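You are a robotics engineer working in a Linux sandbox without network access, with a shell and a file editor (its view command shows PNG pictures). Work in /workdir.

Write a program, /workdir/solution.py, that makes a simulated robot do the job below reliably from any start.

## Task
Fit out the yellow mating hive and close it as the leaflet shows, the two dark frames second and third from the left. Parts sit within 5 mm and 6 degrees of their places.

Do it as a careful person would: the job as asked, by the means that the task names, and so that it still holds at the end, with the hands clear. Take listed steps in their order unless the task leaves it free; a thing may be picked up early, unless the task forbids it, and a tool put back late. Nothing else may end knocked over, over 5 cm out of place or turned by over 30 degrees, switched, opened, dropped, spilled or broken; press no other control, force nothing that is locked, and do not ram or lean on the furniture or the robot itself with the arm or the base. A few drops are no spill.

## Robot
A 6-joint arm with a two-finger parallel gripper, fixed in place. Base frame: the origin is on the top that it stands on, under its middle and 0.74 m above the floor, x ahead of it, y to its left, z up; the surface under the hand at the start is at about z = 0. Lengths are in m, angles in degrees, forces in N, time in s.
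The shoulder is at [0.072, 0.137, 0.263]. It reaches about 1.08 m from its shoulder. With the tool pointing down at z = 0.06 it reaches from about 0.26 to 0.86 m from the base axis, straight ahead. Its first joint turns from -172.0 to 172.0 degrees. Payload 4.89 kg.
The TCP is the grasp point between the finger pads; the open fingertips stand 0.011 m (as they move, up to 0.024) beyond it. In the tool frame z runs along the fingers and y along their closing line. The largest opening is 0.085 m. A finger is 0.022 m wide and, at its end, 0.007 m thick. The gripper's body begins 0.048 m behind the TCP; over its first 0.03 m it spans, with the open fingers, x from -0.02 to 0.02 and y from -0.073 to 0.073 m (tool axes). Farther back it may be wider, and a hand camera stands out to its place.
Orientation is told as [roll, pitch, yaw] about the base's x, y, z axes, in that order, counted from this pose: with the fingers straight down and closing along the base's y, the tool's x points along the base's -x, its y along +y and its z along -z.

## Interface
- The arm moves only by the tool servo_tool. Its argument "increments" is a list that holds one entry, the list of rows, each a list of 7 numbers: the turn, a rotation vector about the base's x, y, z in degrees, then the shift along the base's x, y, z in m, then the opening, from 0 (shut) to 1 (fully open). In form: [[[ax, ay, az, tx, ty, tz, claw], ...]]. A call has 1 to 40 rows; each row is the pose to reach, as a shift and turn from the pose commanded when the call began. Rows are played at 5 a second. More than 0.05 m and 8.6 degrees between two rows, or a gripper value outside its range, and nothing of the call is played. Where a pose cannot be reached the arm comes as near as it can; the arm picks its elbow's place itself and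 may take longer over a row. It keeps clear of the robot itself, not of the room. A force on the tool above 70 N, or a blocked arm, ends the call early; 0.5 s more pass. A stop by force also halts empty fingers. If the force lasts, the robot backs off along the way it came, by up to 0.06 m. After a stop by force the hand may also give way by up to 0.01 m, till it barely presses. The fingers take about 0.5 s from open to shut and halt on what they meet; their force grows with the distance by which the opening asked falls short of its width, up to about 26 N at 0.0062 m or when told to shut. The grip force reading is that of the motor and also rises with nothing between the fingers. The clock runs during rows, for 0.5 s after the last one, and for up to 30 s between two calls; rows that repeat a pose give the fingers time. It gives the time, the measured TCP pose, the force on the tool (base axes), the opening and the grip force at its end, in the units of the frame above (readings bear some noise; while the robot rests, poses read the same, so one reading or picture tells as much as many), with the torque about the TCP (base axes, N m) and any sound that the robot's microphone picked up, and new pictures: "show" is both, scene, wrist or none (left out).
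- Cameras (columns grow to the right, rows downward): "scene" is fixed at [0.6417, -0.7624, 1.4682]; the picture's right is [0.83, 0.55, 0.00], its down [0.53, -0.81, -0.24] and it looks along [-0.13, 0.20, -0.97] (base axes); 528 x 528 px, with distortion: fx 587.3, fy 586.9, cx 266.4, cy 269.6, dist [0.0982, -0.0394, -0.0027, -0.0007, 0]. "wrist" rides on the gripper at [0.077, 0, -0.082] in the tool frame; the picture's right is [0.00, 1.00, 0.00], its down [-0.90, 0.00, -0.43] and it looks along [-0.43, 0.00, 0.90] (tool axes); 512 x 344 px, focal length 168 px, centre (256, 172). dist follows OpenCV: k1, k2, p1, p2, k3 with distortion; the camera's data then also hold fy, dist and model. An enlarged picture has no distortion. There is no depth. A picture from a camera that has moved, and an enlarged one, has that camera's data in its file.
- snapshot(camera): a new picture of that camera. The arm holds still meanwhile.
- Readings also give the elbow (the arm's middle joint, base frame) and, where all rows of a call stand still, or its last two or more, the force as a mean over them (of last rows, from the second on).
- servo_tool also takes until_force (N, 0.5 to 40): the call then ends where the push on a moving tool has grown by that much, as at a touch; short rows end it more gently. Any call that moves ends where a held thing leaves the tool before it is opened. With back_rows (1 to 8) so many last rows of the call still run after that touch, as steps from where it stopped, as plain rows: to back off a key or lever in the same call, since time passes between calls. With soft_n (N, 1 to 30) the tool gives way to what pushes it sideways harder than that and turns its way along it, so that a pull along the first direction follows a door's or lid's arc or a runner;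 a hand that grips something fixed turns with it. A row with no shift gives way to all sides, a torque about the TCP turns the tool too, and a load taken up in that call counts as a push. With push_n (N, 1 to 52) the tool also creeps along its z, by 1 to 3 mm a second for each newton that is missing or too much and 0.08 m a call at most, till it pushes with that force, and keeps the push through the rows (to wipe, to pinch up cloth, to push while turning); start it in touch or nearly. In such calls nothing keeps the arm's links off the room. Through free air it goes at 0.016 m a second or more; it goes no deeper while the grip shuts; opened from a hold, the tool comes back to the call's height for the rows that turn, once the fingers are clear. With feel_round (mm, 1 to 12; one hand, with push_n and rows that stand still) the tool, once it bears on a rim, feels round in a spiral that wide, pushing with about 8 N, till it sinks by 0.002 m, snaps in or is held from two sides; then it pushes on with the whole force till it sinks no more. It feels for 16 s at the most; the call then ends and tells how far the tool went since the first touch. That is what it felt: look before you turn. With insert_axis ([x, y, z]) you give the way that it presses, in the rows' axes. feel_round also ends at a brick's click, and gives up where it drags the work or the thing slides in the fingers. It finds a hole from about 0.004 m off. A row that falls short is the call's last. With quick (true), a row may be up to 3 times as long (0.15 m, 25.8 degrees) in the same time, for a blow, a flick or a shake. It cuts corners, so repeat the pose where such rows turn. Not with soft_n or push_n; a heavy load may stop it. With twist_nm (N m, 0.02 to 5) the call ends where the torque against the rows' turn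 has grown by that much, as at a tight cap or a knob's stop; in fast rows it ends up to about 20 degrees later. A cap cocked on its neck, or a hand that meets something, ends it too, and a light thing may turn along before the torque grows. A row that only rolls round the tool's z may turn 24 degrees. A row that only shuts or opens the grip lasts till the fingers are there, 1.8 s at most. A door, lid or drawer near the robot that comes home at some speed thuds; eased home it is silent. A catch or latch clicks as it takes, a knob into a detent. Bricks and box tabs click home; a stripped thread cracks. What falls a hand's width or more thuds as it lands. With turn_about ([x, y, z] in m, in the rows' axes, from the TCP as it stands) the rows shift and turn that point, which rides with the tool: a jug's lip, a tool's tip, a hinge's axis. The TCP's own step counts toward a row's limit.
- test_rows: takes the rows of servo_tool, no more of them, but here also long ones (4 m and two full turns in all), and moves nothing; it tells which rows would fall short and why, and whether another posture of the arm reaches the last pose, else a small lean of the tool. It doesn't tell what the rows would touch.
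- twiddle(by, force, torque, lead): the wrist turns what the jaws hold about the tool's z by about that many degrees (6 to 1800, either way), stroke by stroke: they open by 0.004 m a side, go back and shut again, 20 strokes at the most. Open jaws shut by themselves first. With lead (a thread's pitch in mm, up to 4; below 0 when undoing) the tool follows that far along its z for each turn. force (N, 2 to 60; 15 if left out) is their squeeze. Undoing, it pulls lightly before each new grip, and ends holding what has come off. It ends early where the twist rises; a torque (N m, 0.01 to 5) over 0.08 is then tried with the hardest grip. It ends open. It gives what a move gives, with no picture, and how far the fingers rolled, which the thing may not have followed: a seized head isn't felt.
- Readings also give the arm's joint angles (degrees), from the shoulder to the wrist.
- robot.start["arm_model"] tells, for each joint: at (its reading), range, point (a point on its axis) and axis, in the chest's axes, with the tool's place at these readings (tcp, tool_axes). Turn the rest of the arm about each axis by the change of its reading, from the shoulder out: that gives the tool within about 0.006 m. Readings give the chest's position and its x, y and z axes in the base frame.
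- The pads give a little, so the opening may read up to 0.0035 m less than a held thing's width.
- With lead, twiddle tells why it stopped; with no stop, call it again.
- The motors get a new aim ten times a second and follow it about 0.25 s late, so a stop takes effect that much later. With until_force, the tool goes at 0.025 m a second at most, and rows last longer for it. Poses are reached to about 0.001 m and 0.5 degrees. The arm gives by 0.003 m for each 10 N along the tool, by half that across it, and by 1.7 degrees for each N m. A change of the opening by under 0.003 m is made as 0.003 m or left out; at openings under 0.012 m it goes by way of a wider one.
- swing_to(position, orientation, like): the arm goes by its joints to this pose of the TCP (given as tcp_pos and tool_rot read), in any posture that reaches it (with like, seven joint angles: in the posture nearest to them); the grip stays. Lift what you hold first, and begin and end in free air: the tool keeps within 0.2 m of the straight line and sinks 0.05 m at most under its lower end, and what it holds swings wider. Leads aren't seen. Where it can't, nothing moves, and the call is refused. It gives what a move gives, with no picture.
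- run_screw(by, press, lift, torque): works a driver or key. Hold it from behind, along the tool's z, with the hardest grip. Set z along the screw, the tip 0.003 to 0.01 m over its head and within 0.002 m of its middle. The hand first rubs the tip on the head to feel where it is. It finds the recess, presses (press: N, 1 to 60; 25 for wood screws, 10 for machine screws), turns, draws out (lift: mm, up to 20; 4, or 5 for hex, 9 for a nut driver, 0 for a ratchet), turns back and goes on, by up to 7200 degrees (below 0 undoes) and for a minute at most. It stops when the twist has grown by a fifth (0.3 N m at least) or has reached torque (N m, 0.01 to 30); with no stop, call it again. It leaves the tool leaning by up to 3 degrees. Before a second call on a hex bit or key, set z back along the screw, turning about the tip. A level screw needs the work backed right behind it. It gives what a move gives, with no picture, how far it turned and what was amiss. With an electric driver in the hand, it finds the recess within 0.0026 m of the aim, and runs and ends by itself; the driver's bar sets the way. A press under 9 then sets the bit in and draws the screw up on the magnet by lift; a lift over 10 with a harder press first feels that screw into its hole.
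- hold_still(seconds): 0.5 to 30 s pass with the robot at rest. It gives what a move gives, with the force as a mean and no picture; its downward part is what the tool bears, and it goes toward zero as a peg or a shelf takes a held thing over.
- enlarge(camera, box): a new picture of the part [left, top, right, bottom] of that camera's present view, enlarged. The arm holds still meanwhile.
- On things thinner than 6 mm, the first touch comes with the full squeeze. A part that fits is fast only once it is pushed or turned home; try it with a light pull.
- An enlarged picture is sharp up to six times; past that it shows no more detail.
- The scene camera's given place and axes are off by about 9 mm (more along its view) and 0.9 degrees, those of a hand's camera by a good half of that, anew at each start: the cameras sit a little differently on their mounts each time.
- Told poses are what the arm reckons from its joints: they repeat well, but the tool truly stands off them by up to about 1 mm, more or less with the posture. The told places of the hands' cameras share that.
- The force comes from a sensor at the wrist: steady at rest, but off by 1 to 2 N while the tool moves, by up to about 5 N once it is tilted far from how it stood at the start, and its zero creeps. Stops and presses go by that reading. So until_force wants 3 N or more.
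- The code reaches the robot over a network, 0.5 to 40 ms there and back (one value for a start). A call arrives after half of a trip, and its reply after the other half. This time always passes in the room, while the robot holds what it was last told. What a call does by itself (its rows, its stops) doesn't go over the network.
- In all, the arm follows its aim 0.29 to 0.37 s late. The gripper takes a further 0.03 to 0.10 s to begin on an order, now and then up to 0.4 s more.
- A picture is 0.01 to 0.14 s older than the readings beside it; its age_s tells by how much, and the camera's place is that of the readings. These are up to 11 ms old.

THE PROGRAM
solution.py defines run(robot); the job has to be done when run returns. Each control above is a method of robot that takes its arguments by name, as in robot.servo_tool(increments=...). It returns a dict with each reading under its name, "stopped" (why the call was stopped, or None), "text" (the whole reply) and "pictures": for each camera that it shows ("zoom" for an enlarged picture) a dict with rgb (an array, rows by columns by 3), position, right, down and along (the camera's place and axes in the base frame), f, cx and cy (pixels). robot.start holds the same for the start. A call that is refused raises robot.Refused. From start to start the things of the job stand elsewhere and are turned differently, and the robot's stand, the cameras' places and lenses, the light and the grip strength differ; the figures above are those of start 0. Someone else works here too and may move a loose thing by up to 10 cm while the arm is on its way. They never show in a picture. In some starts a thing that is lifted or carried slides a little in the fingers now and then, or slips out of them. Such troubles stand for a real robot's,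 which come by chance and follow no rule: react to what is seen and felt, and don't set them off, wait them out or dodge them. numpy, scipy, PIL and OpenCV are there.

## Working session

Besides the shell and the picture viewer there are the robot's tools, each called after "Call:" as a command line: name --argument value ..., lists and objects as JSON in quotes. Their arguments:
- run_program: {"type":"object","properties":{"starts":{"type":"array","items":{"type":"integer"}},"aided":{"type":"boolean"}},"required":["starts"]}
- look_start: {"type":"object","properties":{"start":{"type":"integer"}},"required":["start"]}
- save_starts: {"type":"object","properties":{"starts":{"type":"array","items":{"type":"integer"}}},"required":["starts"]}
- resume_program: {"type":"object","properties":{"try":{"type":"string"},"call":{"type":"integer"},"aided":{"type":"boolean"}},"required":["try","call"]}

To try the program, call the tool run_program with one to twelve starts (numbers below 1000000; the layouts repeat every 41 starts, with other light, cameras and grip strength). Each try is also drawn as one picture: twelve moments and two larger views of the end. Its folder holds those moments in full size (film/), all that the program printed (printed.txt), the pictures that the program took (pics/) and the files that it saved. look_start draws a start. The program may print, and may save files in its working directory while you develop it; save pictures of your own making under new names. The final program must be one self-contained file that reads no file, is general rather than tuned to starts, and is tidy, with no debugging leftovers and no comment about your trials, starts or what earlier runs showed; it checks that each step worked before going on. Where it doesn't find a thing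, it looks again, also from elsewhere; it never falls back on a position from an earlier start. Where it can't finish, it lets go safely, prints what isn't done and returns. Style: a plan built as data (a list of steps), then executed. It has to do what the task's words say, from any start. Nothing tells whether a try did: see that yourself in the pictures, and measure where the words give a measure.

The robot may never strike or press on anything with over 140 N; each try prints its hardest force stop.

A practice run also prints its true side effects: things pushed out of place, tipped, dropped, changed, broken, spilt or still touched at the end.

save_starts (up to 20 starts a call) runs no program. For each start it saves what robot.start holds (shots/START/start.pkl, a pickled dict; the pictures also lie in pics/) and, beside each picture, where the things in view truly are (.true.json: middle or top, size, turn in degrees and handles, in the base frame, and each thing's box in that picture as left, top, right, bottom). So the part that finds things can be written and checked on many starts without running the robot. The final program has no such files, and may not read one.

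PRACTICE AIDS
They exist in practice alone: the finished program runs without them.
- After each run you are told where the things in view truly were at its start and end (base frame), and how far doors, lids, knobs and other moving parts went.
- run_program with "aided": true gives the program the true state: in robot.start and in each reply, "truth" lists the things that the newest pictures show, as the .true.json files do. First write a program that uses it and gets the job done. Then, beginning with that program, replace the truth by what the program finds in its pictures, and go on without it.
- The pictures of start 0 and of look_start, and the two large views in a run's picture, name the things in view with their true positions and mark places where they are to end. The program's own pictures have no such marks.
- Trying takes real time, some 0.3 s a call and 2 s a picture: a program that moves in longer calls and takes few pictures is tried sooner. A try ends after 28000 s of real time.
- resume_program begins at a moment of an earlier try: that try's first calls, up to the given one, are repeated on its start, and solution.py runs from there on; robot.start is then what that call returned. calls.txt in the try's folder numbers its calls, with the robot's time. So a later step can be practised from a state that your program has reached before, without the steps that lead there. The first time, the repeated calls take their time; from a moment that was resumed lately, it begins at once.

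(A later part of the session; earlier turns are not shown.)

```bash
cd /workdir && cat src/g_arm.py src/h_bench.py src/i_things.py
```

```text
# ---------------------------------------------------------------- the arm

HUB = np.array([0.06, 0.0, 0.263])
UPPER_ARM, FOREARM, SIDE_STEP, WRIST_STEP, TOOL_LENGTH = 0.425, 0.392, 0.134, 0.1, 0.242
JOINT_LIMITS = np.array([(-165, 165), (-28, 105), (16, 158), (-55, 260), (20, 160), (-170, 170)]).T
POST_TURN = -95  # beyond this turn of the base, the arm comes near the post on its stand
FELL_SHORT = "out of reach"
DOWN = turn("y", 180)
CAMERA_IN_TOOL = shift(0.077, 0, -0.082) @ turn("y", -25.5) @ turn("z", 90)


def arm_frames(joints):
    """The frames of the shoulder, elbow, wrist, wrist centre and tool."""
    shoulder = shift(*HUB) @ turn("z", joints[0])
    elbow = shoulder @ turn("y", joints[1]) @ shift(z=UPPER_ARM)
    wrist = elbow @ turn("y", joints[2]) @ shift(z=FOREARM) @ turn("y", -joints[3])
    centre = wrist @ shift(WRIST_STEP, SIDE_STEP)
    tool = centre @ turn("x", 90 - joints[4]) @ turn("z", -joints[5]) @ DOWN @ shift(z=TOOL_LENGTH)
    return shoulder, elbow, wrist, centre, tool


def tool_pose(joints):
    return arm_frames(joints)[-1]


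def joints_for(tool):
    """The joint angles that give this pose of the tool, or None."""
    centre = tool[:3, 3] - TOOL_LENGTH * tool[:3, 2] - HUB
    radius = np.hypot(*centre[:2])
    if radius < SIDE_STEP + 0.05:
        return None
    base = heading(centre) - np.degrees(np.arcsin(SIDE_STEP / radius))
    axes = turn("z", -base) @ tool @ DOWN
    pitch, lean, roll = np.arctan2(axes[0, 2], axes[2, 2]), -np.arcsin(axes[1, 2]), np.arctan2(axes[1, 0], axes[1, 1])
    out = np.sqrt(radius ** 2 - SIDE_STEP ** 2) - WRIST_STEP * np.cos(pitch)
    up = centre[2] + WRIST_STEP * np.sin(pitch)
    bend = np.arccos(np.clip((out ** 2 + up ** 2 - UPPER_ARM ** 2 - FOREARM ** 2) / (2 * UPPER_ARM * FOREARM), -1, 1))
    lift = np.arctan2(out, up) - np.arctan2(FOREARM * np.sin(bend), UPPER_ARM + FOREARM * np.cos(bend))
    joints = np.array([base, *np.degrees([lift, bend, lift + bend - pitch, np.pi / 2 - lean, -roll])])
    return joints if ((joints > JOINT_LIMITS[0]) & (joints < JOINT_LIMITS[1])).all() else None


def limbs(joints):
    """The arm as capsules (end, end, radius): shoulder, upper arm, elbow, forearm (two) and wrist (three)."""
    shoulder, elbow, wrist, centre, tool = arm_frames(joints)
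    forearm = elbow @ turn("y", joints[2])
    ends = [(shoulder, (0, 0.06, 0), shoulder, (0, 0.158, 0), 0.064),
            (shoulder, (0, 0.138, 0), elbow, (0, 0.138, 0), 0.062),
            (elbow, (0, 0.138, 0), elbow, (0, 0.007, 0), 0.082),
            (elbow, (0, 0.007, 0), wrist, (0, 0.007, 0), 0.05),
            (forearm, (0, 0.007, FOREARM - 0.1), forearm, (0, 0.007, FOREARM - 0.035), 0.074),
            (wrist, (0, -0.035, 0), wrist, (0, 0.15, 0), 0.048),
            (centre, (-0.12, 0, 0), centre, (0.02, 0, 0), 0.05),
            (tool, (0, 0, -0.27), tool, (0, 0, -0.17), 0.05)]
    return [(apply(a, at_a), apply(b, at_b), radius) for a, at_a, b, at_b, radius in ends]


def upright(joints):
    """Joint angles with the same turn of base and wrist, and the hand high over the table."""
    return np.array([joints[0], 0, 80, 80, 90, joints[5]])


def raised(joints, carried, height):
    """Joint angles at which the hand and its load are at least that high: straight up, where the arm reaches."""
    tool = tool_pose(joints)
    lack = max(0.0, height - min(apply(tool @ pose, shape.corners)[:, 2].min() for shape, pose in carried))
    above = joints_for(shift(z=lack) @ tool)
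    if above is not None and np.abs(above - joints).max() < 60:
        return above
    return joints - np.array([0, 1, 0, 1, 0, 0]) * np.degrees(lack / np.hypot(*(tool[:2, 3] - HUB[:2])))


def climb(joints, carried, height):
    return [joints] + [raised(joints, carried, level) for level in np.arange(height, 0, -0.04)[::-1]]


def capsule_gap(points, start, end, radius):
    run = end - start
    along = np.clip((points - start) @ run / (run @ run), 0, 1)
    return np.sqrt(((points - start - along[:, None] * run) ** 2).sum(1).min()) - radius


class Room:
    """The (shape, pose) bodies that are to be kept clear of, with the table and the robot's stand."""

    ENOUGH = 0.03

    def __init__(self, bodies):
        self.bodies, self.sweeps = list(bodies) + FIXTURES, {}
        self.wires = [apply(pose, shape.wire) for shape, pose in self.bodies]
        self.lows, self.highs = (np.array([end(wire, axis=0) for wire in self.wires]) for end in (np.min, np.max))

    def near(self, points, reach):
        return np.flatnonzero(((points.min(0) - reach < self.highs) & (points.max(0) + reach > self.lows)).all(1))

    def gap_to(self, shape, pose, enough=ENOUGH, table=True):
        corners = apply(pose, shape.corners)
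        gaps = [gap(shape, pose, *self.bodies[i], enough) for i in self.near(corners, enough)]
        return min(gaps + [enough] + [corners[:, 2].min()] * table)

    def gap_to_arm(self, joints, carried=()):
        """The clearance of the limbs beyond the shoulder from the bodies, each other and what the wrist carries."""
        tool, capsules = tool_pose(joints), limbs(joints)
        least = min(self.ENOUGH, capsule_gap(np.linspace(*capsules[-2][:2], 8), *capsules[1]) - 0.057)
        for number, (start, end, radius) in enumerate(capsules[1:]):
            wires = [self.wires[i] for i in self.near(np.array([start, end]), radius + self.ENOUGH)
                     if number > 0 or self.bodies[i][0] is not STAND]
            wires += [apply(tool @ pose, shape.wire[::3]) for shape, pose in carried if number in (0, 2)]
            gaps = [capsule_gap(wire, start, end, radius) for wire in wires]
            least = min(least, min(start[2], end[2]) - radius, *gaps)
        return least

    def gap_to_shoulder(self, base):
        if base not in self.sweeps:
            shoulder = limbs([base, 0, 90, 90, 90, 0])[0]
            self.sweeps[base] = min([self.ENOUGH] + [capsule_gap(wire, *shoulder) for wire in self.wires[:-1]])
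        return self.sweeps[base]

    def lets_turn(self, start, goal):
        """Whether the base can turn from one angle to the other without its shoulder sweeping anything."""
        least = min(-0.007, self.gap_to_shoulder(round(start)) - 0.0005)
        return all(self.gap_to_shoulder(round(base)) > least for base in np.linspace(start, goal, int(abs(goal - start) / 4) + 2))

    def clearance(self, joints, carried):
        """The clearance of the whole robot; that of the big limbs counts threefold."""
        tool = tool_pose(joints)
        return min([3 * self.gap_to_arm(joints, carried)] + [self.gap_to(shape, tool @ pose) for shape, pose in carried])

    def route(self, start, goal, carried):
        """Joint angles to pass through on a free way from start to goal, or None. Long ways pass over the parts."""
        short = np.linalg.norm((tool_pose(start) - tool_pose(goal))[:3, 3]) < 0.06
        halves = [[climb(end, carried, height) for end in (start, goal)]
                  for height in (0.0, 0.125, 0.15, 0.19, 0.24, 0.31) if height or short]
        halves += [[climb(end, carried, height) + [upright(end)] for end in (start, goal)] for height in (0.0, 0.15)]
        if min(start[0], goal[0]) < POST_TURN:
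            halves += [[half + [[max(half[-1][0], POST_TURN), *half[-1][1:]]] for half in pair] for pair in halves]
        ways = [up + down[::-1] for up, down in halves]
        at_ends = min(self.clearance(end, carried) for end in (start, goal))
        for margin in (min(0.02, at_ends - 0.003), min(0.008, at_ends - 0.005)):
            for way in ways if self.lets_turn(start[0], goal[0]) else ():
                legs = zip(np.array(way), np.array(way[1:]))
                steps = np.vstack([start, *(np.linspace(a, b, int(np.ceil(np.abs(b - a).max() / 3)) + 1)[1:] for a, b in legs)])
                if all(self.clearance(joints, carried) > margin for joints in steps):
                    return steps
        return None


class Arm:
    """Moves the robot and keeps its latest readings."""

    def __init__(self, robot):
        self.robot, self.opening = robot, FULL_OPENING
        self.note(robot.start)

    def note(self, reply):
        self.reply, self.width = reply, reply["grip_width"]
        self.pose = shift(*reply["tcp_pos"])
        self.pose[:3, :3] = Rotation.from_euler("xyz", reply["tool_rot"], degrees=True).as_matrix() @ DOWN[:3, :3]
        self.joints = np.delete(reply["joint angles"], 2)
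        return reply.get("stopped")

    def play(self, poses, **guards):
        """Pass through the poses, one a row. Tells why the robot stopped on the way, if it did."""
        origin, rows = self.pose, []
        for number, pose in enumerate(poses, 1):
            rows.append([*rotation_between(origin, pose), *(pose - origin)[:3, 3], self.opening / FULL_OPENING])
            if len(rows) == 40 or np.linalg.norm(rows[-1][:3]) > 150 or number == len(poses):
                stopped = self.note(self.robot.servo_tool(increments=[np.array(rows).tolist()], **guards))
                if stopped:
                    return stopped
                if FELL_SHORT in self.reply["text"] and np.linalg.norm((self.pose - pose)[:3, 3]) > 0.003:
                    return FELL_SHORT
                origin, rows = pose, []
        return None

    def follow(self, poses, speed, **guards):
        """Go along a chain of poses, easing in and out."""
        poses = [self.pose] + list(poses)
        lengths = [max(np.linalg.norm((b - a)[:3, 3]), np.linalg.norm(rotation_between(a, b)) / 200, 1e-6)
                   for a, b in zip(poses, poses[1:])]
        marks = np.concatenate([[0], np.cumsum(lengths)])
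        count = int(marks[-1] / (speed * 0.2)) + (3 if speed > 0.03 else 1)
        paces = np.minimum(np.minimum(np.arange(1, count + 1), np.arange(count, 0, -1)), 3 if speed > 0.03 else 1)
        at = np.minimum(marks[-1] * np.cumsum(paces) / paces.sum(), marks[-1])
        rows = np.tile(np.eye(4), (count, 1, 1))
        rows[:, :3, :3] = Slerp(marks, Rotation.from_matrix(np.array(poses)[:, :3, :3]))(at).as_matrix()
        rows[:, :3, 3] = np.column_stack([np.interp(at, marks, np.array(poses)[:, axis, 3]) for axis in range(3)])
        return self.play([*rows, rows[-1]], **guards)

    def move(self, pose, speed=0.08, **guards):
        return self.follow([pose], speed, **guards)

    def swing(self, steps, speed=0.17):
        """Pass through these joint angles. Tells whether the arm reached them all."""
        stopped = self.follow([tool_pose(joints) for joints in steps[1:]] or [self.pose], speed)
        if stopped not in (None, FELL_SHORT):
            raise Trouble(f"the arm was stopped on its way ({stopped})")
        return not stopped

    def set_fingers(self, opening):
        self.opening = float(np.clip(opening, 0, FULL_OPENING))
        return self.play([self.pose] * 3)

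    def straighten_wrist(self):
        """Bring the wrist to the posture that joints_for plans with, in short swings that leave the base alone."""
        if self.joints[4] > 0:
            return
        for joints in np.linspace(self.joints, joints_for(self.pose), 6)[1:]:
            pose = tool_pose(joints)
            orientation = Rotation.from_matrix((pose @ DOWN)[:3, :3]).as_euler("xyz", degrees=True)
            self.note(self.robot.swing_to(position=pose[:3, 3].tolist(), orientation=orientation.tolist(),
                                          like=np.insert(joints, 2, 0).tolist()))


# ---------------------------------------------------------------- getting about and taking pictures

class Bench:
    """The robot at its table, and what it knows of the things there."""

    def __init__(self, robot):
        self.robot, self.arm, self.camera = robot, Arm(robot), Camera(robot.start["pictures"]["wrist"])
        self.things = [Thing(name) for name, kind in KINDS.items() for _ in range(kind.count)]
        self.hive, self.leaflet = self.first("hive"), self.first("leaflet")
        self.load, self.load_pose, self.load_width = None, None, None
        self.leaflet_home, self.wide_views = None, []

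    def first(self, name):
        return next(thing for thing in self.things if thing.name == name)

    def known(self):
        return [thing for thing in self.things if thing.pose is not None]

    def loose(self):
        """The parts that are still to go into the hive."""
        return [thing for thing in self.known() if thing.seat is None and thing.name not in FURNISHINGS]

    def riders(self, thing):
        """What moves with a thing: with the hive, the parts that are seated in it."""
        return [other for other in self.things if thing is self.hive and other.seat is not None]

    def settle(self, thing, pose):
        thing.pose = pose
        for rider in self.riders(thing):
            rider.pose = pose @ rider.seat

    def seat(self, thing, spot):
        """Count a part as sitting on that spot of the hive from now on; with no spot, as loose again."""
        thing.spot, thing.seat = spot, spot and inverse(self.hive.pose) @ thing.pose
        self.hive.looks = joined([(HIVE, np.eye(4))] + [(rider.shape, rider.seat) for rider in self.riders(self.hive)])

    def bodies(self, *without):
        return [(thing.shape, thing.pose) for thing in self.known() if thing is not self.load and thing not in without]

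    def carried(self):
        """The hand and its load, in the tool's frame."""
        if self.load is None:
            return [(hand(self.arm.opening), np.eye(4))]
        return [(hand(max(self.arm.width, 0)), np.eye(4)), (self.load.shape, self.load_pose)]

    def travel(self, joints):
        """Go to these joint angles if there is a free way."""
        steps = Room(self.bodies()).route(self.arm.joints, joints, self.carried())
        return steps is not None and self.arm.swing(steps, 0.13 if self.load else 0.2)

    def picture(self, points=None):
        """A picture from where the hand is, enlarged on the points as far as they fit in."""
        size, zoom = self.camera.size, 1
        if points is not None:
            local = apply(inverse(self.arm.pose @ CAMERA_IN_TOOL @ twist(self.camera.correction)), points)
            pixels = size / 2 + self.camera.focal * local[:, :2] / local[:, 2:].clip(0.01)
            low, high = pixels.min(0).clip(0, size), pixels.max(0).clip(0, size)
            zoom = min(5, (size / (high - low + 16)).min())
        if zoom < 1.15:
            picture = self.robot.snapshot(camera="wrist")["pictures"]["wrist"]
        else:
            corner = ((low + high - size / zoom) / 2).clip(0, size - size / zoom)
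            frame = [int(value) for value in (*corner, *(corner + size / zoom))]
            picture = self.robot.enlarge(camera="wrist", box=frame)["pictures"]["zoom"]
        robot = FIXTURES + [(UPPER_LIMB, arm_frames(self.arm.joints)[1])]
        return View(picture, self.camera, [(shape, self.arm.pose @ pose) for shape, pose in self.carried()] + robot)

    def overlook(self, reach, height, target):
        """A wide picture of the target from high up, taken without turning the arm's base."""
        centre = shift(*apply(shift(*HUB) @ turn("z", self.arm.joints[0]), (reach, SIDE_STEP, height)))
        options = []
        for yaw, pitch in itertools.product(range(0, 360, 15), range(-40, 51, 10)):
            tool = centre @ turn("z", yaw) @ turn("y", pitch) @ DOWN @ shift(z=TOOL_LENGTH)
            joints, eye = joints_for(tool), tool @ CAMERA_IN_TOOL @ turn("x", 15)
            if joints is not None and joints[1] < 30:
                miss = angle_between(eye[:3, 2], target - eye[:3, 3])
                options.append((miss + 0.03 * np.abs(joints - self.arm.joints).max(), joints))
        self.arm.swing(np.linspace(self.arm.joints, min(options, key=lambda option: option[0])[1], 60), 0.2)
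        return self.picture()

    def look_at(self, points, count, subject=(), earlier=()):
        """Pictures of the points from as different sides as can be reached."""
        centre = (points.min(0) + points.max(0)) / 2
        nearest = 0.22 + 0.7 * np.linalg.norm(points - centre, axis=1).max()
        probes = centre + 0.4 * (points[::max(1, len(points) // 8)] - centre)
        others, room, options = self.bodies(*subject), Room(self.bodies()), []
        for azimuth, lean, far in itertools.product(range(0, 360, 30), (15, 33), (1, 1.4, 1.9)):
            stand = shift(*centre) @ turn("z", azimuth) @ turn("x", 180 + lean) @ shift(z=-nearest * far)
            hidden = 1 - unhidden(probes, stand[:3, 3], others).mean()
            for roll in range(0, 360, 45):
                eye = stand @ turn("z", roll) @ turn("x", -10)
                joints = joints_for(eye @ inverse(CAMERA_IN_TOOL))
                if joints is not None:
                    options.append((0.8 * far + 3 * hidden + max(0, angle_between(tool_pose(joints)[:3, 2], (0, 0, -1)) - 30) / 30,
                                    eye, joints))
        views = []
        for _ in range(count):
            eyes = [view.pose for view in [*earlier, *views]]

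            def cost(option):
                alike = sum(1.5 * np.exp(-(angle_between(option[1][:3, 3] - centre, eye[:3, 3] - centre) / 35) ** 2)
                            + 0.6 * np.exp(-(angle_between(option[1][:3, 1], eye[:3, 1]) / 60) ** 2) for eye in eyes)
                return option[0] + alike + np.abs((option[2] - self.arm.joints) * [2, 1, 1, 1, 1, 1]).max() / 300

            free = (joints for _, _, joints in sorted(options, key=cost)
                    if room.clearance(joints, self.carried()) > 0.025 and room.lets_turn(self.arm.joints[0], joints[0]))
            if any(self.travel(joints) for joints in itertools.islice(free, 12)):
                views.append(self.picture(points))
        return views


# ---------------------------------------------------------------- the things, and where to hold them

Grip = namedtuple("Grip", "pose width cost")
LEANS = (0, -12, 12, -22, 22, -32, 32)
ALL_ROUND = tuple(range(-180, 180, 15))


def grips(point, across, width, depths, leans=LEANS, cost=0.0, slant=0):
    """Grips that close along the heading `across`, with the fingertips `depths` past the point (mm).

    The tool leans about its closing line; the first of the depths costs least.
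    """
    frame = shift(*np.multiply(point, MM)) @ turn("z", across - 90) @ turn("x", slant) @ DOWN
    return [Grip(frame @ turn("y", lean) @ shift(z=depth * MM - fingertip(width * MM)) @ turn("z", side), width * MM,
                 cost + 0.6 * rank)
            for (rank, depth), lean, side in itertools.product(enumerate(depths), leans, (0, 180))]


def rescue_grips(points, axis, width, depths):
    """Grips from all round that close along an axis, for a part that has fallen over."""
    return [grip for point in points
            for grip in grips(point, 90 * (axis != "x"), width, depths, ALL_ROUND, 1.5, 90 * (axis == "z"))]


def round_grips(top, width, depths):
    return ([grip for across in range(0, 180, 15) for grip in grips((0, 0, top), across, width, depths)]
            + rescue_grips([(0, 0, top - 7), (0, 0, top - 12)], "x", width, (6, 1)))


def frame_grips(top, bar, body):
    """Grips on the top bar, best where the camera sees the frame's foot; else on the rim, or on a lug if it lies flat."""
    on_bar = [grip._replace(cost=grip.cost + (grip.pose[2, 0] > -0.15)) for y in (0, -25, 25)
              for grip in grips((0, y, top), 0, bar, (11, 8, 6), cost=abs(y) / 20)]
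    on_rim = (rescue_grips([(0, y, top - 6) for y in (-50, 0, 50)], "x", bar, (6,))
              + rescue_grips([(0, -44, 40), (0, 44, 40), (0, -44, 4), (0, 0, 4), (0, 44, 4)], "x", body, (6,)))
    on_lug = [grip._replace(pose=shift(z=(top - 6) * MM) @ turn("y", side) @ grip.pose) for side in (-90, 90) for y in (-63, 63)
              for grip in grips((0, y, bar / 2), 0, 12, (bar - 3, bar - 6), (0, -15, 15, -30, 30), cost=1.0)]
    return on_bar + on_rim + on_lug


def turns_about(point, *turns):
    centre = shift(*np.multiply(point, MM))
    return tuple(centre @ one @ inverse(centre) for one in turns)


CROWN_GRIPS = (grips((2, 0, 22), 90, 16, (12, 10, 8), LEANS + (-42, 42))
               + grips((7, 0, 22), 0, 54, (12, 10, 8), LEANS + (-42, 42), cost=1.0))
SLIDE_GRIPS = (grips((0, -18, 43), 0, 15, (6, 3), range(-100, 101, 10))
               + [grip for z in (40, 47, 28) for grip in grips((0, -2.4, z), 0, 50, (7, 4), ALL_ROUND, cost=0.5)]
               + rescue_grips([(x, -2.4, z) for x in (-20, 20) for z in (8, 44)], "y", 4.8, (5,))
               + rescue_grips([(x, -2.4, 25) for x in (-17, 17)], "z", 50, (5,)))
FEEDER_GRIPS = (grips((0, 0, 96), 90, 10, (22, 14)) + rescue_grips([(0, 0, 82)], "y", 10, (10, 4))
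                + rescue_grips([(0, y, 45) for y in (-35, 0, 35)], "x", 41, (10,)))
CANDY_GRIPS = grips((0, 0, 89.7), 0, 28.4, (9, 7)) + [
    grip for axis, width in (("x", 28.4), ("y", 33.4))
    for grip in rescue_grips([(0, 0, z) for z in (80, 68, 45, 22, 10)], axis, width, (5, 0))]
CAGE_GRIPS = round_grips(58, 22, (11, 9)) + rescue_grips([(0, 0, 10), (0, 0, 26)], "x", 12, (4,))
UPRIGHT, ON_SIDE, ON_FACE = (np.eye(4),), (turn("y", 90),), (turn("x", 90),)
BACK_TO_FRONT = (turn("z", 180),)
FRAME_MIRRORS = turns_about((0, 0, 44), *(turn("x", angle) for angle in (90, 180, 270)))
SLIDE_MIRRORS = turns_about((0, -2.4, 25), *(turn("y", 90 * k) @ turn("z", 180 * (k // 4)) for k in range(1, 8)))
CANDY_FLIP, = turns_about((0, 0, 44.85), turn("x", 180))
HIVE_LIFT = 0.001
FURNISHINGS = ("hive", "basin", "leaflet", "parts board", "frame rack")
TAKERS = ("feeder", "crown board")
HANGING = ("excluder", "pale frame", "dark frame")

# `turns`: in how many positions about its upright axis it is alike; `plain`: the quality of a good match;
# `near`: the thing it is first looked for by; `floor`: the height it is likely to rest at;
# `mirrors`: turns that it looks much the same after; `lying`: how it can be laid down; `attitudes`: how it may be found.
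Kind = namedtuple("Kind", "shape count turns plain near floor grips mirrors lying attitudes",
                  defaults=((), (), UPRIGHT, UPRIGHT))
KINDS = {
    "hive": Kind(HIVE, 1, 1, 0.36, None, HIVE_LIFT, (), BACK_TO_FRONT),
    "leaflet": Kind(LEAFLET, 1, 1, 0.48, None, 0.0, grips((0, 54.7, 264.6), 90, 3.3, (30,), (0, -20, 20), slant=-30),
                    BACK_TO_FRONT),
    "basin": Kind(BASIN, 1, 2, 0.35, None, 0.0),
    "roof": Kind(ROOF, 1, 2, 0.6, None, 0.008, grips((0, 0, 62), 90, 18, (13, 11, 9))),
    "crown board": Kind(CROWN, 1, 1, 0.55, None, 0.008, CROWN_GRIPS, BACK_TO_FRONT),
    "parts board": Kind(TRAY, 1, 1, 0.45, "crown board", 0.0, (), BACK_TO_FRONT),
    "feeder": Kind(FEEDER, 1, 2, 0.58, "parts board", 0.008, FEEDER_GRIPS, (), ON_SIDE),
    "candy block": Kind(CANDY, 2, 2, 0.62, "parts board", 0.006, CANDY_GRIPS, (turn("z", 90),), ON_SIDE + ON_FACE),
    "queen cage": Kind(CAGE, 1, 12, 0.6, "parts board", 0.006, CAGE_GRIPS,
                       turns_about((0, 0, 29), turn("x", 180)), ON_FACE),
    "entrance slide": Kind(SLIDE, 1, 1, 0.6, "parts board", 0.006, SLIDE_GRIPS, SLIDE_MIRRORS,
                           (turn("x", 56), turn("x", -90)), tuple(turn("x", tilt) for tilt in (0, 30, 55, -90, 180))),
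    "cork": Kind(CORK, 1, 12, 0.6, "parts board", 0.006, round_grips(21, 32, (12, 10, 7)),
                 turns_about((0, 0, 13.5), turn("x", 180)), ON_FACE),
    "excluder": Kind(EXCLUDER, 1, 2, 0.52, "roof", 0.010, frame_grips(94, 12, 3), FRAME_MIRRORS, ON_SIDE),
    "frame rack": Kind(RACK, 1, 1, 0.35, "excluder", 0.0),
    "pale frame": Kind(PALE_FRAME, 3, 2, 0.44, "frame rack", 0.016, frame_grips(88, 16, 12), FRAME_MIRRORS, ON_SIDE),
    "dark frame": Kind(DARK_FRAME, 2, 2, 0.32, "frame rack", 0.016, frame_grips(88, 16, 12), FRAME_MIRRORS, ON_SIDE),
}


class Thing:
    """One thing on the table. Its pose is None while it is not found; once seated it rides with the hive."""

    def __init__(self, name):
        self.name, self.kind, self.shape = name, KINDS[name], KINDS[name].shape
        self.looks, self.pose, self.home, self.seat, self.spot, self.tried_grips = self.shape, None, None, None, None, []

    @property
    def middle(self):
        return apply(self.pose, self.shape.middle)

    @property
    def tilt(self):
        return angle_between(self.pose[:3, 2], UP)

    def corners(self, margin=0.0):
        """The corners of a box round the thing."""
        return apply(self.pose, list(itertools.product(*zip(self.shape.low - margin, self.shape.high + margin))))

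    def twins(self, pose):
        return [pose @ turn("z", 360 * k / self.kind.turns) for k in range(self.kind.turns)]

    def error(self, pose):
        """How far it is from a pose: a distance and an angle."""
        turned = min(np.linalg.norm(rotation_between(self.pose, twin)) for twin in self.twins(pose))
        angle = angle_between(self.pose[:3, 2], pose[:3, 2]) if self.kind.turns > 2 else turned
        return np.linalg.norm(self.middle - apply(pose, self.shape.middle)), angle
```

```bash
cd /workdir && cat src/k_choose.py src/m_leaflet.py src/z_main.py; cat build.py exp/log.py resume.py mk.sh
```

```text
# ---------------------------------------------------------------- choosing grips and places

STAND_OFF, LET_GO, DROP_COST, LEAN = 0.065, 0.0045, 300, 26
Transfer = namedtuple("Transfer", "cost grip opening rise spot drop")


class Spot(namedtuple("Spot", "base pose way fall", defaults=(0,))):
    """A place for a part in the frame of the `base` thing, or on the table.

    `way` leads there, in mm from it. Where the hand has no room, the part may be let go `fall` mm above it.
    """

    def poses(self, drop=0.0):
        frame = np.eye(4) if self.base is None else self.base.pose
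        return [frame @ shift(*np.multiply(offset, MM)) @ self.pose for offset in (*self.way, (0, 0, drop / MM))]


def at(x, y, z, yaw=0):
    return shift(x * MM, y * MM, z * MM) @ turn("z", yaw)


def tightness(clearance):
    return 0.5 * max(0.0, 0.007 / clearance - 1) if clearance > 0.0008 else np.inf


def slant_cost(tool):
    return (angle_between(tool[:3, 2], (0, 0, -1)) / 40) ** 1.5


def points_down(pose, grip):
    return pose[2, :3] @ grip.pose[:3, 2] < -0.05


def backed_off(tool):
    return [tool @ shift(z=-distance) for distance in (0, 0.008, 0.02, 0.04, STAND_OFF)]


def hand_gap(room, opening, tools):
    return min(room.gap_to(hand(opening), tool, 0.007) for tool in tools)


def within_reach(bench, room, tools):
    joints = [joints_for(tool) for tool in tools]
    return (all(angles is not None for angles in joints) and np.ptp(joints, axis=0).max() < 90
            and all(room.gap_to_arm(angles, [(hand(0.04), np.eye(4))]) > 0.002 for angles in joints)
            and room.lets_turn(bench.arm.joints[0], joints[0][0]))


def fits_round(shape, grip, opening):
    """Whether the fingers, this far open, get to their place without touching the part."""
    return all(gap(hand(opening), tool, shape, np.eye(4), 0.002) > 0.0007 for tool in backed_off(grip.pose)[:4])


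def pick_cost(bench, room, shape, pose, grip, rise):
    """What it costs to take a part with this grip, and how far to open for it."""
    tool = pose @ grip.pose
    lifted = [shift(z=rise * share) @ tool for share in (0, 0.3, 1)]
    if not within_reach(bench, room, [tool, backed_off(tool)[-1], lifted[-1]]) or not fits_round(shape, grip, grip.width + 0.003):
        return np.inf, None
    shut = hand_gap(room, grip.width, lifted)
    options = []
    for play in (0.012, 0.007, 0.004, 0.0025) if shut > 0.0008 else ():
        opening = grip.width + 2 * play
        if fits_round(shape, grip, opening):
            options.append((tightness(min(shut, hand_gap(room, opening, backed_off(tool)))) + tightness(play), opening))
            if options[-1][0] == 0:
                break
    return min(options, default=(np.inf, None))


def place_cost(bench, room, grip, spot):
    """What it costs to set a part down with this grip, and how far above its place to let go."""
    tools = [pose @ grip.pose for pose in spot.poses()]
    if not within_reach(bench, room, [tools[-1], tools[0], backed_off(tools[-1])[-1]]):
        return np.inf, None
    options = []
    for drop in MM * np.arange(0, spot.fall + 1, 2):
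        if options and min(options)[0] < DROP_COST * drop:
            break
        tools = [pose @ grip.pose for pose in spot.poses(drop)]
        way = [*tools, *(shift(z=height) @ tools[-1] for height in (0.01, 0.025))]
        clearance = min(hand_gap(room, grip.width, way), hand_gap(room, grip.width + LET_GO, backed_off(tools[-1])) + 0.002)
        options.append((tightness(clearance) + DROP_COST * drop, drop))
    return min(options)


def best_transfer(bench, thing, pose, spots, without=(), limit=12.0):
    """The cheapest way to carry a thing from a pose to one of the spots with one grip, or None."""
    room = Room(bench.bodies(thing, *without))
    rise = next((rise for rise in (0.03, 0.06) if thing.name not in HANGING
                 and room.gap_to(thing.shape, shift(z=rise) @ pose) > 0.012), 0.11)
    spots = [spot._replace(pose=twin) for spot in spots for twin in thing.twins(spot.pose)]
    spots = [(spot, spot.poses()[-1]) for spot in spots]
    options = []
    for number, grip in enumerate(thing.kind.grips):
        start = joints_for(pose @ grip.pose) if points_down(pose, grip) else None
        for spot, goal in spots if start is not None else ():
            tool = goal @ grip.pose
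            end = joints_for(tool) if points_down(goal, grip) else None
            if end is not None:
                cost = grip.cost + slant_cost(pose @ grip.pose) + slant_cost(tool) + np.abs(end - start).max() / 500
                cost += sum(angle_between(pose[:3, :3] @ grip.pose[:3, 2], way) < 6 for way in thing.tried_grips)
                options.append((cost + max(abs(start[5]), abs(end[5]), 140) / 30 - 140 / 30, number, spot))
    best, picks = None, {}
    for cost, number, spot in sorted(options, key=lambda option: option[0]):
        grip = thing.kind.grips[number]
        if cost > limit:
            break
        if number not in picks:
            picks[number] = pick_cost(bench, room, thing.shape, pose, grip, rise)
        if cost + picks[number][0] < limit:
            placing, drop = place_cost(bench, room, grip, spot)
            if cost + picks[number][0] + placing < limit:
                best = Transfer(cost + picks[number][0] + placing, grip, picks[number][1], rise, spot, drop)
                limit = 0.8 * best.cost - 0.1
    return best


def ground_heights(bodies, points):
    """The height of what lies topmost at each of the points (x, y)."""
    sky = np.column_stack([points, np.ones(len(points))])
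    return np.max([np.zeros(len(sky))] + [1 - shape.cast(apply(inverse(pose), sky), np.tile(-pose[2, :3], (len(sky), 1)))[0]
                                          for shape, pose in bodies], axis=0)


def free_spots(bench, thing, attitudes=UPRIGHT, count=4):
    """Places on the table or a board with room all round, the roomiest and handiest first."""
    bodies = bench.bodies(thing)
    table = Delaunay(np.vstack([apply(pose, shape.corners)[:, :2] for shape, pose in bodies]))
    grid = np.mgrid[-0.2:1.1:0.02, -0.8:0.8:0.02].transpose(1, 2, 0)
    heights = ground_heights(bodies + FIXTURES, grid.reshape(-1, 2)).reshape(grid.shape[:2])
    heights[table.find_simplex(grid) < 0] = 1
    stances = [resting(thing.shape, attitude) for attitude in attitudes]
    footprint = max(np.linalg.norm(apply(stance, thing.shape.corners)[:, :2], axis=1).max() for stance in stances)
    flat = sum(0.02 * distance_transform_edt(np.abs(heights - level) < 0.004) for level in (0.0, 0.008))
    room = 0.02 * distance_transform_edt(heights < 0.012)
    score = np.where(flat > footprint + 0.015, np.minimum(room - footprint, 0.08), -1)
    score = score - 0.1 * np.abs(np.linalg.norm(grid - HUB[:2], axis=2) - 0.55)
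    yaws = range(0, 360 // thing.kind.turns if attitudes is UPRIGHT else 360, 45)
    spots = []
    for _ in range(count):
        i, j = np.unravel_index(score.argmax(), score.shape)
        if score[i, j] > -0.5:
            spots += [Spot(None, shift(*grid[i, j], heights[i, j]) @ turn("z", yaw) @ stance, [(0, 0, 25)], 2)
                      for stance in stances for yaw in yaws]
        score[max(0, i - 4):i + 5, max(0, j - 4):j + 5] = -1
    return spots


def leaning_spots(bench, thing):
    """Places where a frame leans against the roof, which waits on the table till the end."""
    roof, room, spots = bench.first("roof").pose, Room(bench.bodies(thing)), []
    stance = turn("y", LEAN) @ shift(-thing.shape.solids[1][:, 0].max())
    for side, reach, offsets in ((90, 71.5, (0, -70, 70)), (-90, 71.5, (0, -70, 70)), (0, 134, (0,)), (180, 134, (0,))):
        for offset in offsets:
            edge = roof @ turn("z", side) @ at(-reach, offset, 47)
            edge = shift(*edge[:3, 3]) @ turn("z", heading(edge[:3, 0]))
            height = edge[2, 3] - ground_heights(room.bodies, apply(edge, [(-0.028, 0, 0)])[:, :2])[0]
            pose = edge @ shift(-height * np.tan(np.radians(LEAN)) - MM, 0, -height) @ stance
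            if height > 0.035 and room.gap_to(thing.shape, edge @ at(-4, 0, 4) @ inverse(edge) @ pose) > 0.002:
                spots.append(Spot(None, pose, [(*(-12 * edge[:2, 0]), 30), (*(-2 * edge[:2, 0]), 8)], 2))
    return spots


def rests(bench, thing):
    """Places to set a part down at, in order to take it with another grip."""
    if thing.name in HANGING:
        room = Room(bench.bodies(thing, bench.first("frame rack")))
        homes = [other.home for other in bench.things if other.name == thing.name and other.home is not None]
        return ([Spot(None, home, [(0, 0, 100)], 4) for home in homes if room.gap_to(thing.shape, home) > 0.004]
                + leaning_spots(bench, thing))
    if thing.shape is SLIDE:
        hooked_on_walls = [Spot(bench.hive, at(75, y, SPACER_Z - 34.3, yaw), [(0, away, 46), (0, 0, 12)])
                           for y, yaw, away in ((68.4, 0, 4), (-68.4, 180, -4), (46.1, 180, -4), (-46.1, 0, 4))]
        return hooked_on_walls + free_spots(bench, thing, thing.kind.lying[:1], 2)
    return free_spots(bench, thing)


def next_transfer(bench, thing, spot):
    """What to carry next, and how, to get the thing to the spot.

    That is the thing itself, straight there or by way of a rest; else what blocks it; else the thing to an open place.
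    """
    best = best_transfer(bench, thing, thing.pose, [spot])
    cost = best.cost if best else 20
    for rest in rests(bench, thing) if cost > 7 else ():
        second = best_transfer(bench, thing, rest.poses()[-1], [spot], limit=min(10, cost - 2))
        first = second and best_transfer(bench, thing, thing.pose, [rest], limit=min(12, cost - second.cost - 1))
        if first:
            best, cost = first, first.cost + second.cost
            if cost < 9:
                break
    if best:
        return thing, best
    places = thing.middle, spot.poses()[-1][:3, 3]
    loose = [other for other in bench.loose() if other is not thing]
    nearest = sorted(loose, key=lambda other: other.shape.distance(apply(inverse(other.pose), places)).min())[:3]
    for count, other in enumerate(nearest, 1):
        if best_transfer(bench, thing, thing.pose, [spot, *rests(bench, thing)[:8]], nearest[:count]):
            aside = best_transfer(bench, other, other.pose, rests(bench, other))
            if aside:
                return other, aside
    best = best_transfer(bench, thing, thing.pose, free_spots(bench, thing, thing.kind.lying, 2))
    if best:
        return thing, best
    raise Trouble(f"no way was found to take the {thing.name}")


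# ---------------------------------------------------------------- the leaflet, which stands in the shoulder's sweep

def arm_space(bench):
    """Capsules that the shoulder and the upper arm fill, as the arm turns and reaches for the parts."""
    parts = [thing.middle - HUB for thing in bench.loose() + [bench.hive]]
    leftmost = max(heading(part) - np.degrees(np.arcsin(SIDE_STEP / np.hypot(*part[:2]))) for part in parts)
    return ([limbs([base, 0, 90, 90, 90, 0])[0] for base in range(-60, 31, 5)]
            + [limbs([leftmost + 2, lift, 30, 90, 90, 0])[1] for lift in (50, 70)])


def arm_room(space, pose):
    """The clearance of a leaflet in this pose from that space."""
    corner = apply(pose, SHEET.wire[(SHEET.wire[:, 0] < 0) & (SHEET.wire[:, 2] > 0.18)])
    return min(capsule_gap(corner, *capsule) for capsule in space)


def roomier_stance(bench, space):
    """The nearest pose out of the arm's way that the leaflet can be carried to; failing that, the roomiest."""
    leaflet, room = bench.leaflet, Room(bench.bodies(bench.leaflet))
    least = min(0.005, room.gap_to(LEAFLET, leaflet.pose, table=False) - 0.001)

    def pose_at(x, y, yaw, share=1.0):
        return leaflet.pose @ shift(share * x, share * y) @ turn("z", share * yaw)

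    def cost(option):
        return np.hypot(*option[:2]) + abs(option[2]) / 1000 - 15 * min(arm_room(space, pose_at(*option)), 0.012)

    options = itertools.product(np.arange(-0.01, 0.13, 0.005), np.arange(-0.03, 0.101, 0.01), range(-24, 9, 4))
    for option in sorted(options, key=cost):
        if all(room.gap_to(LEAFLET, shift(z=lift) @ pose_at(*option, share), table=False) > least - slack
               for share, lift, slack in ((1, 0, 0), (0.25, 0.01, 0.003), (0.5, 0.01, 0.003), (0.75, 0.01, 0.003))):
            return pose_at(*option)
    return leaflet.pose


def carry_leaflet(bench, target):
    """Lift the leaflet a little by its top edge and stand it at the target."""
    arm, leaflet = bench.arm, bench.leaflet
    room = Room(bench.bodies(leaflet))
    usable = [grip for grip in leaflet.kind.grips
              if within_reach(bench, Room(bench.bodies()), backed_off(leaflet.pose @ grip.pose)[::4])
              and within_reach(bench, room, [target @ grip.pose, leaflet.pose @ grip.pose])]
    if not usable:
        raise Trouble("the leaflet is out of reach")
    grip = min(usable, key=lambda grip: slant_cost(leaflet.pose @ grip.pose) + abs(joints_for(leaflet.pose @ grip.pose)[5]) / 300)
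    arm.opening = 0.04
    go_to(bench, backed_off(leaflet.pose @ grip.pose)[-1])
    arm.move(leaflet.pose @ grip.pose, 0.022, until_force=TOUCH)
    arm.set_fingers(0)
    if holds(bench, grip.width):
        grip = grip._replace(pose=inverse(leaflet.pose) @ arm.pose)
        arm.move(shift(z=0.01) @ arm.pose, 0.02)
        arm.move(shift(z=0.01) @ target @ grip.pose, 0.02, until_force=TOUCH + 1)
        arm.move(shift(z=(target @ grip.pose - arm.pose)[2, 3]) @ arm.pose, 0.01)
        leaflet.pose = arm.pose @ inverse(grip.pose)
    arm.set_fingers(0.04)
    back_away(bench)
    locate(bench, leaflet)


def ease_past(bench, *bases):
    """Turn the arm's base slowly to these angles, if the shoulder cannot keep clear of the leaflet on the way."""
    if not Room(bench.bodies()).lets_turn(bench.arm.joints[0], bases[0]):
        print("The shoulder has to ease past the leaflet.")
        bench.travel(upright(bench.arm.joints))
        for base in bases:
            bench.arm.swing(np.linspace(bench.arm.joints, [base, *bench.arm.joints[1:]], 60), 0.04)
        locate(bench, bench.leaflet)


def make_room(bench):
    """Stand the leaflet back as little as lets the arm pass."""
    leaflet = bench.leaflet
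    if leaflet.pose is None:
        return
    bench.leaflet_home, space = leaflet.pose, arm_space(bench)
    ease_past(bench, 45)
    locate(bench, leaflet)
    for _ in range(3):
        present = arm_room(space, leaflet.pose)
        target = leaflet.pose if present > 0.005 else roomier_stance(bench, space)
        if arm_room(space, target) < present + 0.003:
            break
        carry_leaflet(bench, target)
    ease_past(bench, -60, 45)


def restore_leaflet(bench):
    for _ in range(3):
        if bench.leaflet_home is None:
            return
        distance, angle = bench.leaflet.error(bench.leaflet_home)
        if distance < 0.025 and angle < 18:
            return
        locate(bench, bench.leaflet)
        carry_leaflet(bench, bench.leaflet_home)


def stand_clear(bench):
    bench.arm.opening = FULL_OPENING
    bench.travel(upright(bench.arm.joints))


# ---------------------------------------------------------------- the plan

def hang(name, notch):
    return install, name, "hive", at(notch, 0, RIM_Z - KINDS[name].shape.solids[0][:, 2].min() / MM), [(0, 0, 100)], 4


# Each step: what it does, the function, and its arguments. A part's place is given in the frame of the
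# thing that takes it, with the way there.
PLAN = [
    ("find the hive and its parts", survey),
    ("make room for the arm", make_room),
    ("take stock", take_stock),
    ("put the entrance slide in its guides", install, "entrance slide", "hive", at(ENTRANCE_X, -63.6, FLOOR_Z),
     [(0, -10, 48), (0, -0.4, 42)], 14),
    ("stand the feeder at the right end", install, "feeder", "hive", at(FEEDER_X, 0, FLOOR_Z), [(0, 0, 118)]),
    ("put a candy block in the feeder's front half", install, "candy block", "feeder", at(-0.7, -26, 4), [(0, 0, 115)], 6),
    ("put a candy block in the feeder's back half", install, "candy block", "feeder", at(-0.7, 26, 4), [(0, 0, 115)], 6),
    ("hang the excluder beside the feeder", *hang("excluder", EXCLUDER_NOTCH)),
    ("hang a dark frame second from the left", *hang("dark frame", NOTCHES[1])),
    ("hang a dark frame third from the left", *hang("dark frame", NOTCHES[2])),
    ("hang a pale frame first from the left", *hang("pale frame", NOTCHES[0])),
    ("hang a pale frame fourth from the left", *hang("pale frame", NOTCHES[3])),
    ("hang a pale frame fifth from the left", *hang("pale frame", NOTCHES[4])),
    ("lay the crown board on, its big hole over the feeder", install, "crown board", "hive", at(0, 0, LEDGE_Z + 0.7), [(0, 0, 25)]),
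    ("put the cork in the big hole", install, "cork", "crown board", at(BIG_HOLE_X, 0, 2), [(0, 0, 18)]),
    ("hang the queen cage in the small hole", install, "queen cage", "crown board", at(SMALL_HOLE_X, 0, -36), [(0, 0, 54)]),
    ("put the roof on", install, "roof", "hive", at(0, 0, 98.5), [(0, 0, 50)]),
]
TIDY_UP = [
    ("put the leaflet back", restore_leaflet),
    ("take the hand clear", stand_clear),
]


def execute(bench, steps):
    """Take the steps in their order, up to one that fails."""
    for number, (_, action, *arguments) in enumerate(steps):
        try:
            action(bench, *arguments)
        except (Trouble, bench.robot.Refused) as trouble:
            print(f"Stopped: {trouble}. Not done: {'; '.join(step[0] for step in steps[number:])}.")
            return False
    return True


def run(robot):
    bench = Bench(robot)
    if all([execute(bench, PLAN)] + [execute(bench, [step]) for step in TIDY_UP]):
        print("The hive is fitted out and closed.")
# build.py [tail.py ...]: src modules (+ dev tails) -> solution.py
import glob,sys
txt=''.join(open(f).read() for f in sorted(glob.glob('/workdir/src/*.py')))
for f in sys.argv[1:]: txt+='\n\n'+open(f).read()
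open('/workdir/solution.py','w').write(txt); compile(txt,'solution.py','exec'); print(txt.count('\n'),'lines')
# ---- dev tail: logging
import pickle as _pk, time as _tm, traceback as _tb
_KN={'mating hive body':'hive','pale wax frame':'pale frame','dark comb frame':'dark frame','bee candy block':'candy block','entrance slide':'entrance slide','hive feeder':'feeder','queen excluder':'excluder','crown board':'crown board','queen cage':'queen cage','feed hole cork':'cork','hive roof':'roof','mating hive leaflet':'leaflet'}
class _D: n=0; t=0.0; truth={}; views=[]; states=[]; t0=_tm.time(); f=None; bench=None; gains=None; resume=None; stop=None; last=None; cap=4000
def _log(*a):
    print('%4d %5.0f %5.0f'%(_D.n,_D.t,_tm.time()-_D.t0),*a,file=_D.f,flush=True)
def _f(a,k=1,p=1): return '['+' '.join(('%.'+str(p)+'f')%(x*k) for x in np.ravel(a))+']'
def _note_truth(r):
    new={}
    for t in r.get('truth') or []:
        if t['name'] in _KN and 'centre' in t: new.setdefault(_KN[t['name']],[]).append(t)
    if r.get('pictures') or _D.n==0:
        for n,ts in new.items():
            old=[o for o in _D.truth.get(n,[]) if all(np.linalg.norm(np.subtract(o['centre'],t['centre']))>0.01 for t in ts)]
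            for t in ts:
                t['n']=_D.n; b=_D.bench
                if b and _D.truth.get(n) and not (b.load and b.load.name==n):
                    o=min(_D.truth[n],key=lambda o:np.linalg.norm(np.subtract(o['centre'],t['centre']))); d=np.subtract(t['centre'],o['centre'])
                    if np.linalg.norm(d)>0.004 and _D.last!=n: _log(' MOVED',n,_f(d,1e3,0),'yaw',o.get('yaw'),t.get('yaw'),'tilt',t.get('tilt'),'since',o['n'])
            _D.truth[n]=(ts+old)[:KINDS[n].count+(KINDS[n].count>1)]
def _err(thing,pose=None):
    pose=thing.pose if pose is None else pose
    ts=_D.truth.get(thing.name)
    if not ts or pose is None: return ''
    m=apply(pose,thing.shape.middle); t=min(ts,key=lambda t:np.linalg.norm(m-t['centre']))
    per=360/thing.kind.turns
    dy=(heading(pose[:3,0])-t.get('yaw',np.nan)+per/2)%per-per/2
    return 'err%s%s dyaw %.1f tilt %.1f/%.1f'%('' if t['n']>=_D.n-1 else '(old)',_f(m-t['centre'],1e3),dy if thing.kind.turns<3 else 0,angle_between(pose[:3,2],(0,0,1)),t.get('tilt',np.nan))
class _Robot:
    def __init__(s,r): s.r=r; s.start=r.start; s.Refused=r.Refused; _note_truth(r.start)
    def __getattr__(s,name):
        def call(**k):
            _D.n+=1
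            if _tm.time()-_D.t0>_D.cap: raise RuntimeError('dev time cap')
            r=getattr(s.r,name)(**k); _D.t=r.get('time',_D.t); _note_truth(r)
            if name=='servo_tool':
                rows=np.array(k['increments'][0]); g={a:b for a,b in k.items() if a!='increments'}
                odd=[l for l in r['text'].split('\n') if not l.startswith('stopped') and any(w in l.lower() for w in ('sound','heard','leant','short','left the','slid','thud','click'))]
                _log('   servo',len(rows),_f(rows[-1,3:6],1e3,0),g or '','z %.1f'%(r['tcp_pos'][2]*1e3),'F',_f(r['ft_force']),'w %.1f g %.0f'%(r['grip_width']*1e3,r['grasp_force']),'STOP '+str(r['stopped']) if r.get('stopped') else '',*odd)
            return r
        return call
def _wrap(name,after=None,before=None,owner=None):
    old=getattr(owner,name) if owner else globals()[name]
    def new(*a,**k):
        if before: before(*a,**k)
        t=_tm.time(); r=old(*a,**k)
        if after: after(r,_tm.time()-t,*a,**k)
        return r
    if owner: setattr(owner,name,new)
    else: globals()[name]=new
def _state(b):
    return dict(n=_D.n,things=[(t.name,t.pose,t.seat) for t in b.things],corr=b.camera.correction.copy(),gains=_D.gains,home=b.leaflet_home,opening=b.arm.opening,
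                load=b.things.index(b.load) if b.load else None,load_pose=b.load_pose,load_width=b.load_width,tool=b.arm.pose,joints=b.arm.joints,width=b.arm.width,focal=b.camera.focal)
def _pic(v,dt,b,*a,**k):
    v.id=len(_D.views)
    _D.views.append(dict(png=cv2.imencode('.png',v.rgb)[1],f=v.focal,centre=v.centre,mount=v.mount,state=_state(b),truth={n:list(t) for n,t in _D.truth.items()}))
    _log('  pic',v.id,'zoom %.1f'%(v.focal/b.camera.focal),'eye',_f(v.mount[:3,3],1e3,0))
_wrap('picture',_pic,owner=Bench)
_wrap('make_palette',lambda r,dt,g:setattr(_D,'gains',g))
_Q=[]
_wrap('judge',lambda r,dt,*a,**k:_Q.append(r.quality))
_wrap('recognise',lambda r,dt,b,t,views,*a,**k:_log(' recognise',t.name,[v.id for v in views],r,'q',_f(_Q[:1]+sorted(_Q[1:])[::-1][:3],1,2),_f(t.middle,1e3,0) if t.pose is not None else None,_err(t),'%.0fs'%dt),lambda *a,**k:_Q.clear())
_F=[]
_wrap('fit',lambda r,dt,*a,**k:_F.append(r.quality))
_wrap('study_load',lambda r,dt,b,views:_log(' load',b.load.name,[v.id for v in views],'q',_f(_F[:1]+sorted(_F[1:])[::-1][:1],1,2),'moved',_f(apply(b.load_pose,b.load.shape.middle)-apply(_D.lp,b.load.shape.middle),1e3),_f(rotation_between(_D.lp,b.load_pose)),_err(b.load,b.arm.pose@b.load_pose)),lambda b,v:(_F.clear(),setattr(_D,'lp',b.load_pose)))
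_wrap('calibrate',lambda r,dt,b,*v:_log(' calibrate',_f(b.camera.correction[:3],1e3),_f(np.degrees(b.camera.correction[3:]),1,2),_err(b.hive)))
def _tr(r,dt,b,t,spot):
    c,tr=r; sl=lambda T:angle_between(T[:3,2],(0,0,-1))
    _log(' transfer',c.name,'to',tr.spot.base and tr.spot.base.name,'final' if tr.spot.way is spot.way else 'REST','cost %.1f lean %d,%d width %.1f open %.1f rise %d drop %d'%(tr.cost,sl(c.pose@tr.grip.pose),sl(tr.spot.poses()[-1]@tr.grip.pose),tr.grip.width*1e3,tr.opening*1e3,tr.rise*1e3,tr.drop*1e3),'grip',_f(tr.grip.pose[:3,3],1e3),'%.0fs'%dt)
_wrap('next_transfer',_tr)
_wrap('take',None,lambda b,t,*a:setattr(_D,'last',t.name))
for _n in ('take','set_down','line_up','let_go','recover','locate','carry_leaflet'):
    _wrap(_n,None,lambda b,*a,_n=_n,**k:_log(' >',_n,getattr(a[0],'name','') if a else ''))
_wrap('sits_well',lambda r,dt,b,t,spot,tol:_log(' sits_well',t.name,r,'q',_f(_Q[-1:],1,2),'off',_f(t.error(spot.poses()[-1])[0],1e3),'%.1f'%t.error(spot.poses()[-1])[1],_err(t)))
_ti=Trouble.__init__
Trouble.__init__=lambda s,*a:(_ti(s,*a),_log(' TROUBLE',*a) if 'does not stay' not in a[0] else None)[0]
def run(robot):
    _D.f=open('log.txt','w'); robot=_Robot(robot); first=0
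    if _D.resume:
        S=_pk.loads(_D.resume); robot.start=dict(robot.start,pictures=dict(wrist=dict(rgb=np.zeros((344,512,3)),f=S['focal']))); _D.n=S['n']; first=S['step']
    b=_D.bench=Bench(robot)
    if _D.resume:
        for t,(n,p,s) in zip(b.things,S['things']): t.pose,t.seat=p,s
        b.hive.looks=joined([(HIVE,np.eye(4))]+[(t.shape,t.seat) for t in b.things if t.seat is not None])
        b.camera.correction=S['corr']; b.camera.palette=make_palette(S['gains']); b.leaflet_home=S['home']; b.arm.opening=S['opening']
    def marked(i,st):
        def act(b,*a):
            if _D.stop is not None and i>=_D.stop and i<len(PLAN): raise Trouble('dev stop')
            _D.states.append(dict(_state(b),step=i)); _log('STEP',i,st[0]); globals()[st[1].__name__](b,*a)
        return (st[0],act,*st[2:])
    try:
        done=execute(b,[marked(i,s) for i,s in enumerate(PLAN)][first:])
        if execute(b,[marked(i+len(PLAN),s) for i,s in enumerate(TIDY_UP)]) and done: print('ALL DONE')
    except Exception: print(_tb.format_exc()[-900:])
    finally:
        _pk.dump((_D.views,_D.states),open('log.pkl','wb')); print('calls',_D.n,'pics',len(_D.views),'robot s %.0f real s %.0f'%(_D.t,_tm.time()-_D.t0))
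# resume.py RUN STEP [STOP]: build solution.py that goes on from that step of that run
import sys,pickle,os
run,step=sys.argv[1],int(sys.argv[2])
S=[s for s in pickle.load(open(f'runs/{run}/log.pkl','rb'))[1] if s['step']==step][0]
open('tmp/res.py','w').write('_D.resume=%r\n_D.stop=%s\n'%(pickle.dumps(S,2),sys.argv[3] if len(sys.argv)>3 else None))
os.system('python build.py exp/log.py tmp/res.py'); print('call',S['n'])
# mk.sh "starts a" "starts b": the mock on two cores
export OMP_NUM_THREADS=1 OPENBLAS_NUM_THREADS=1; M=${M:-mock.py}
(timeout 570 python $M $1 > tmp/m1.txt 2>&1 & timeout 570 python $M $2 > tmp/m2.txt 2>&1; wait); cut -c1-${W:-330} tmp/m1.txt tmp/m2.txt | tail -40
```

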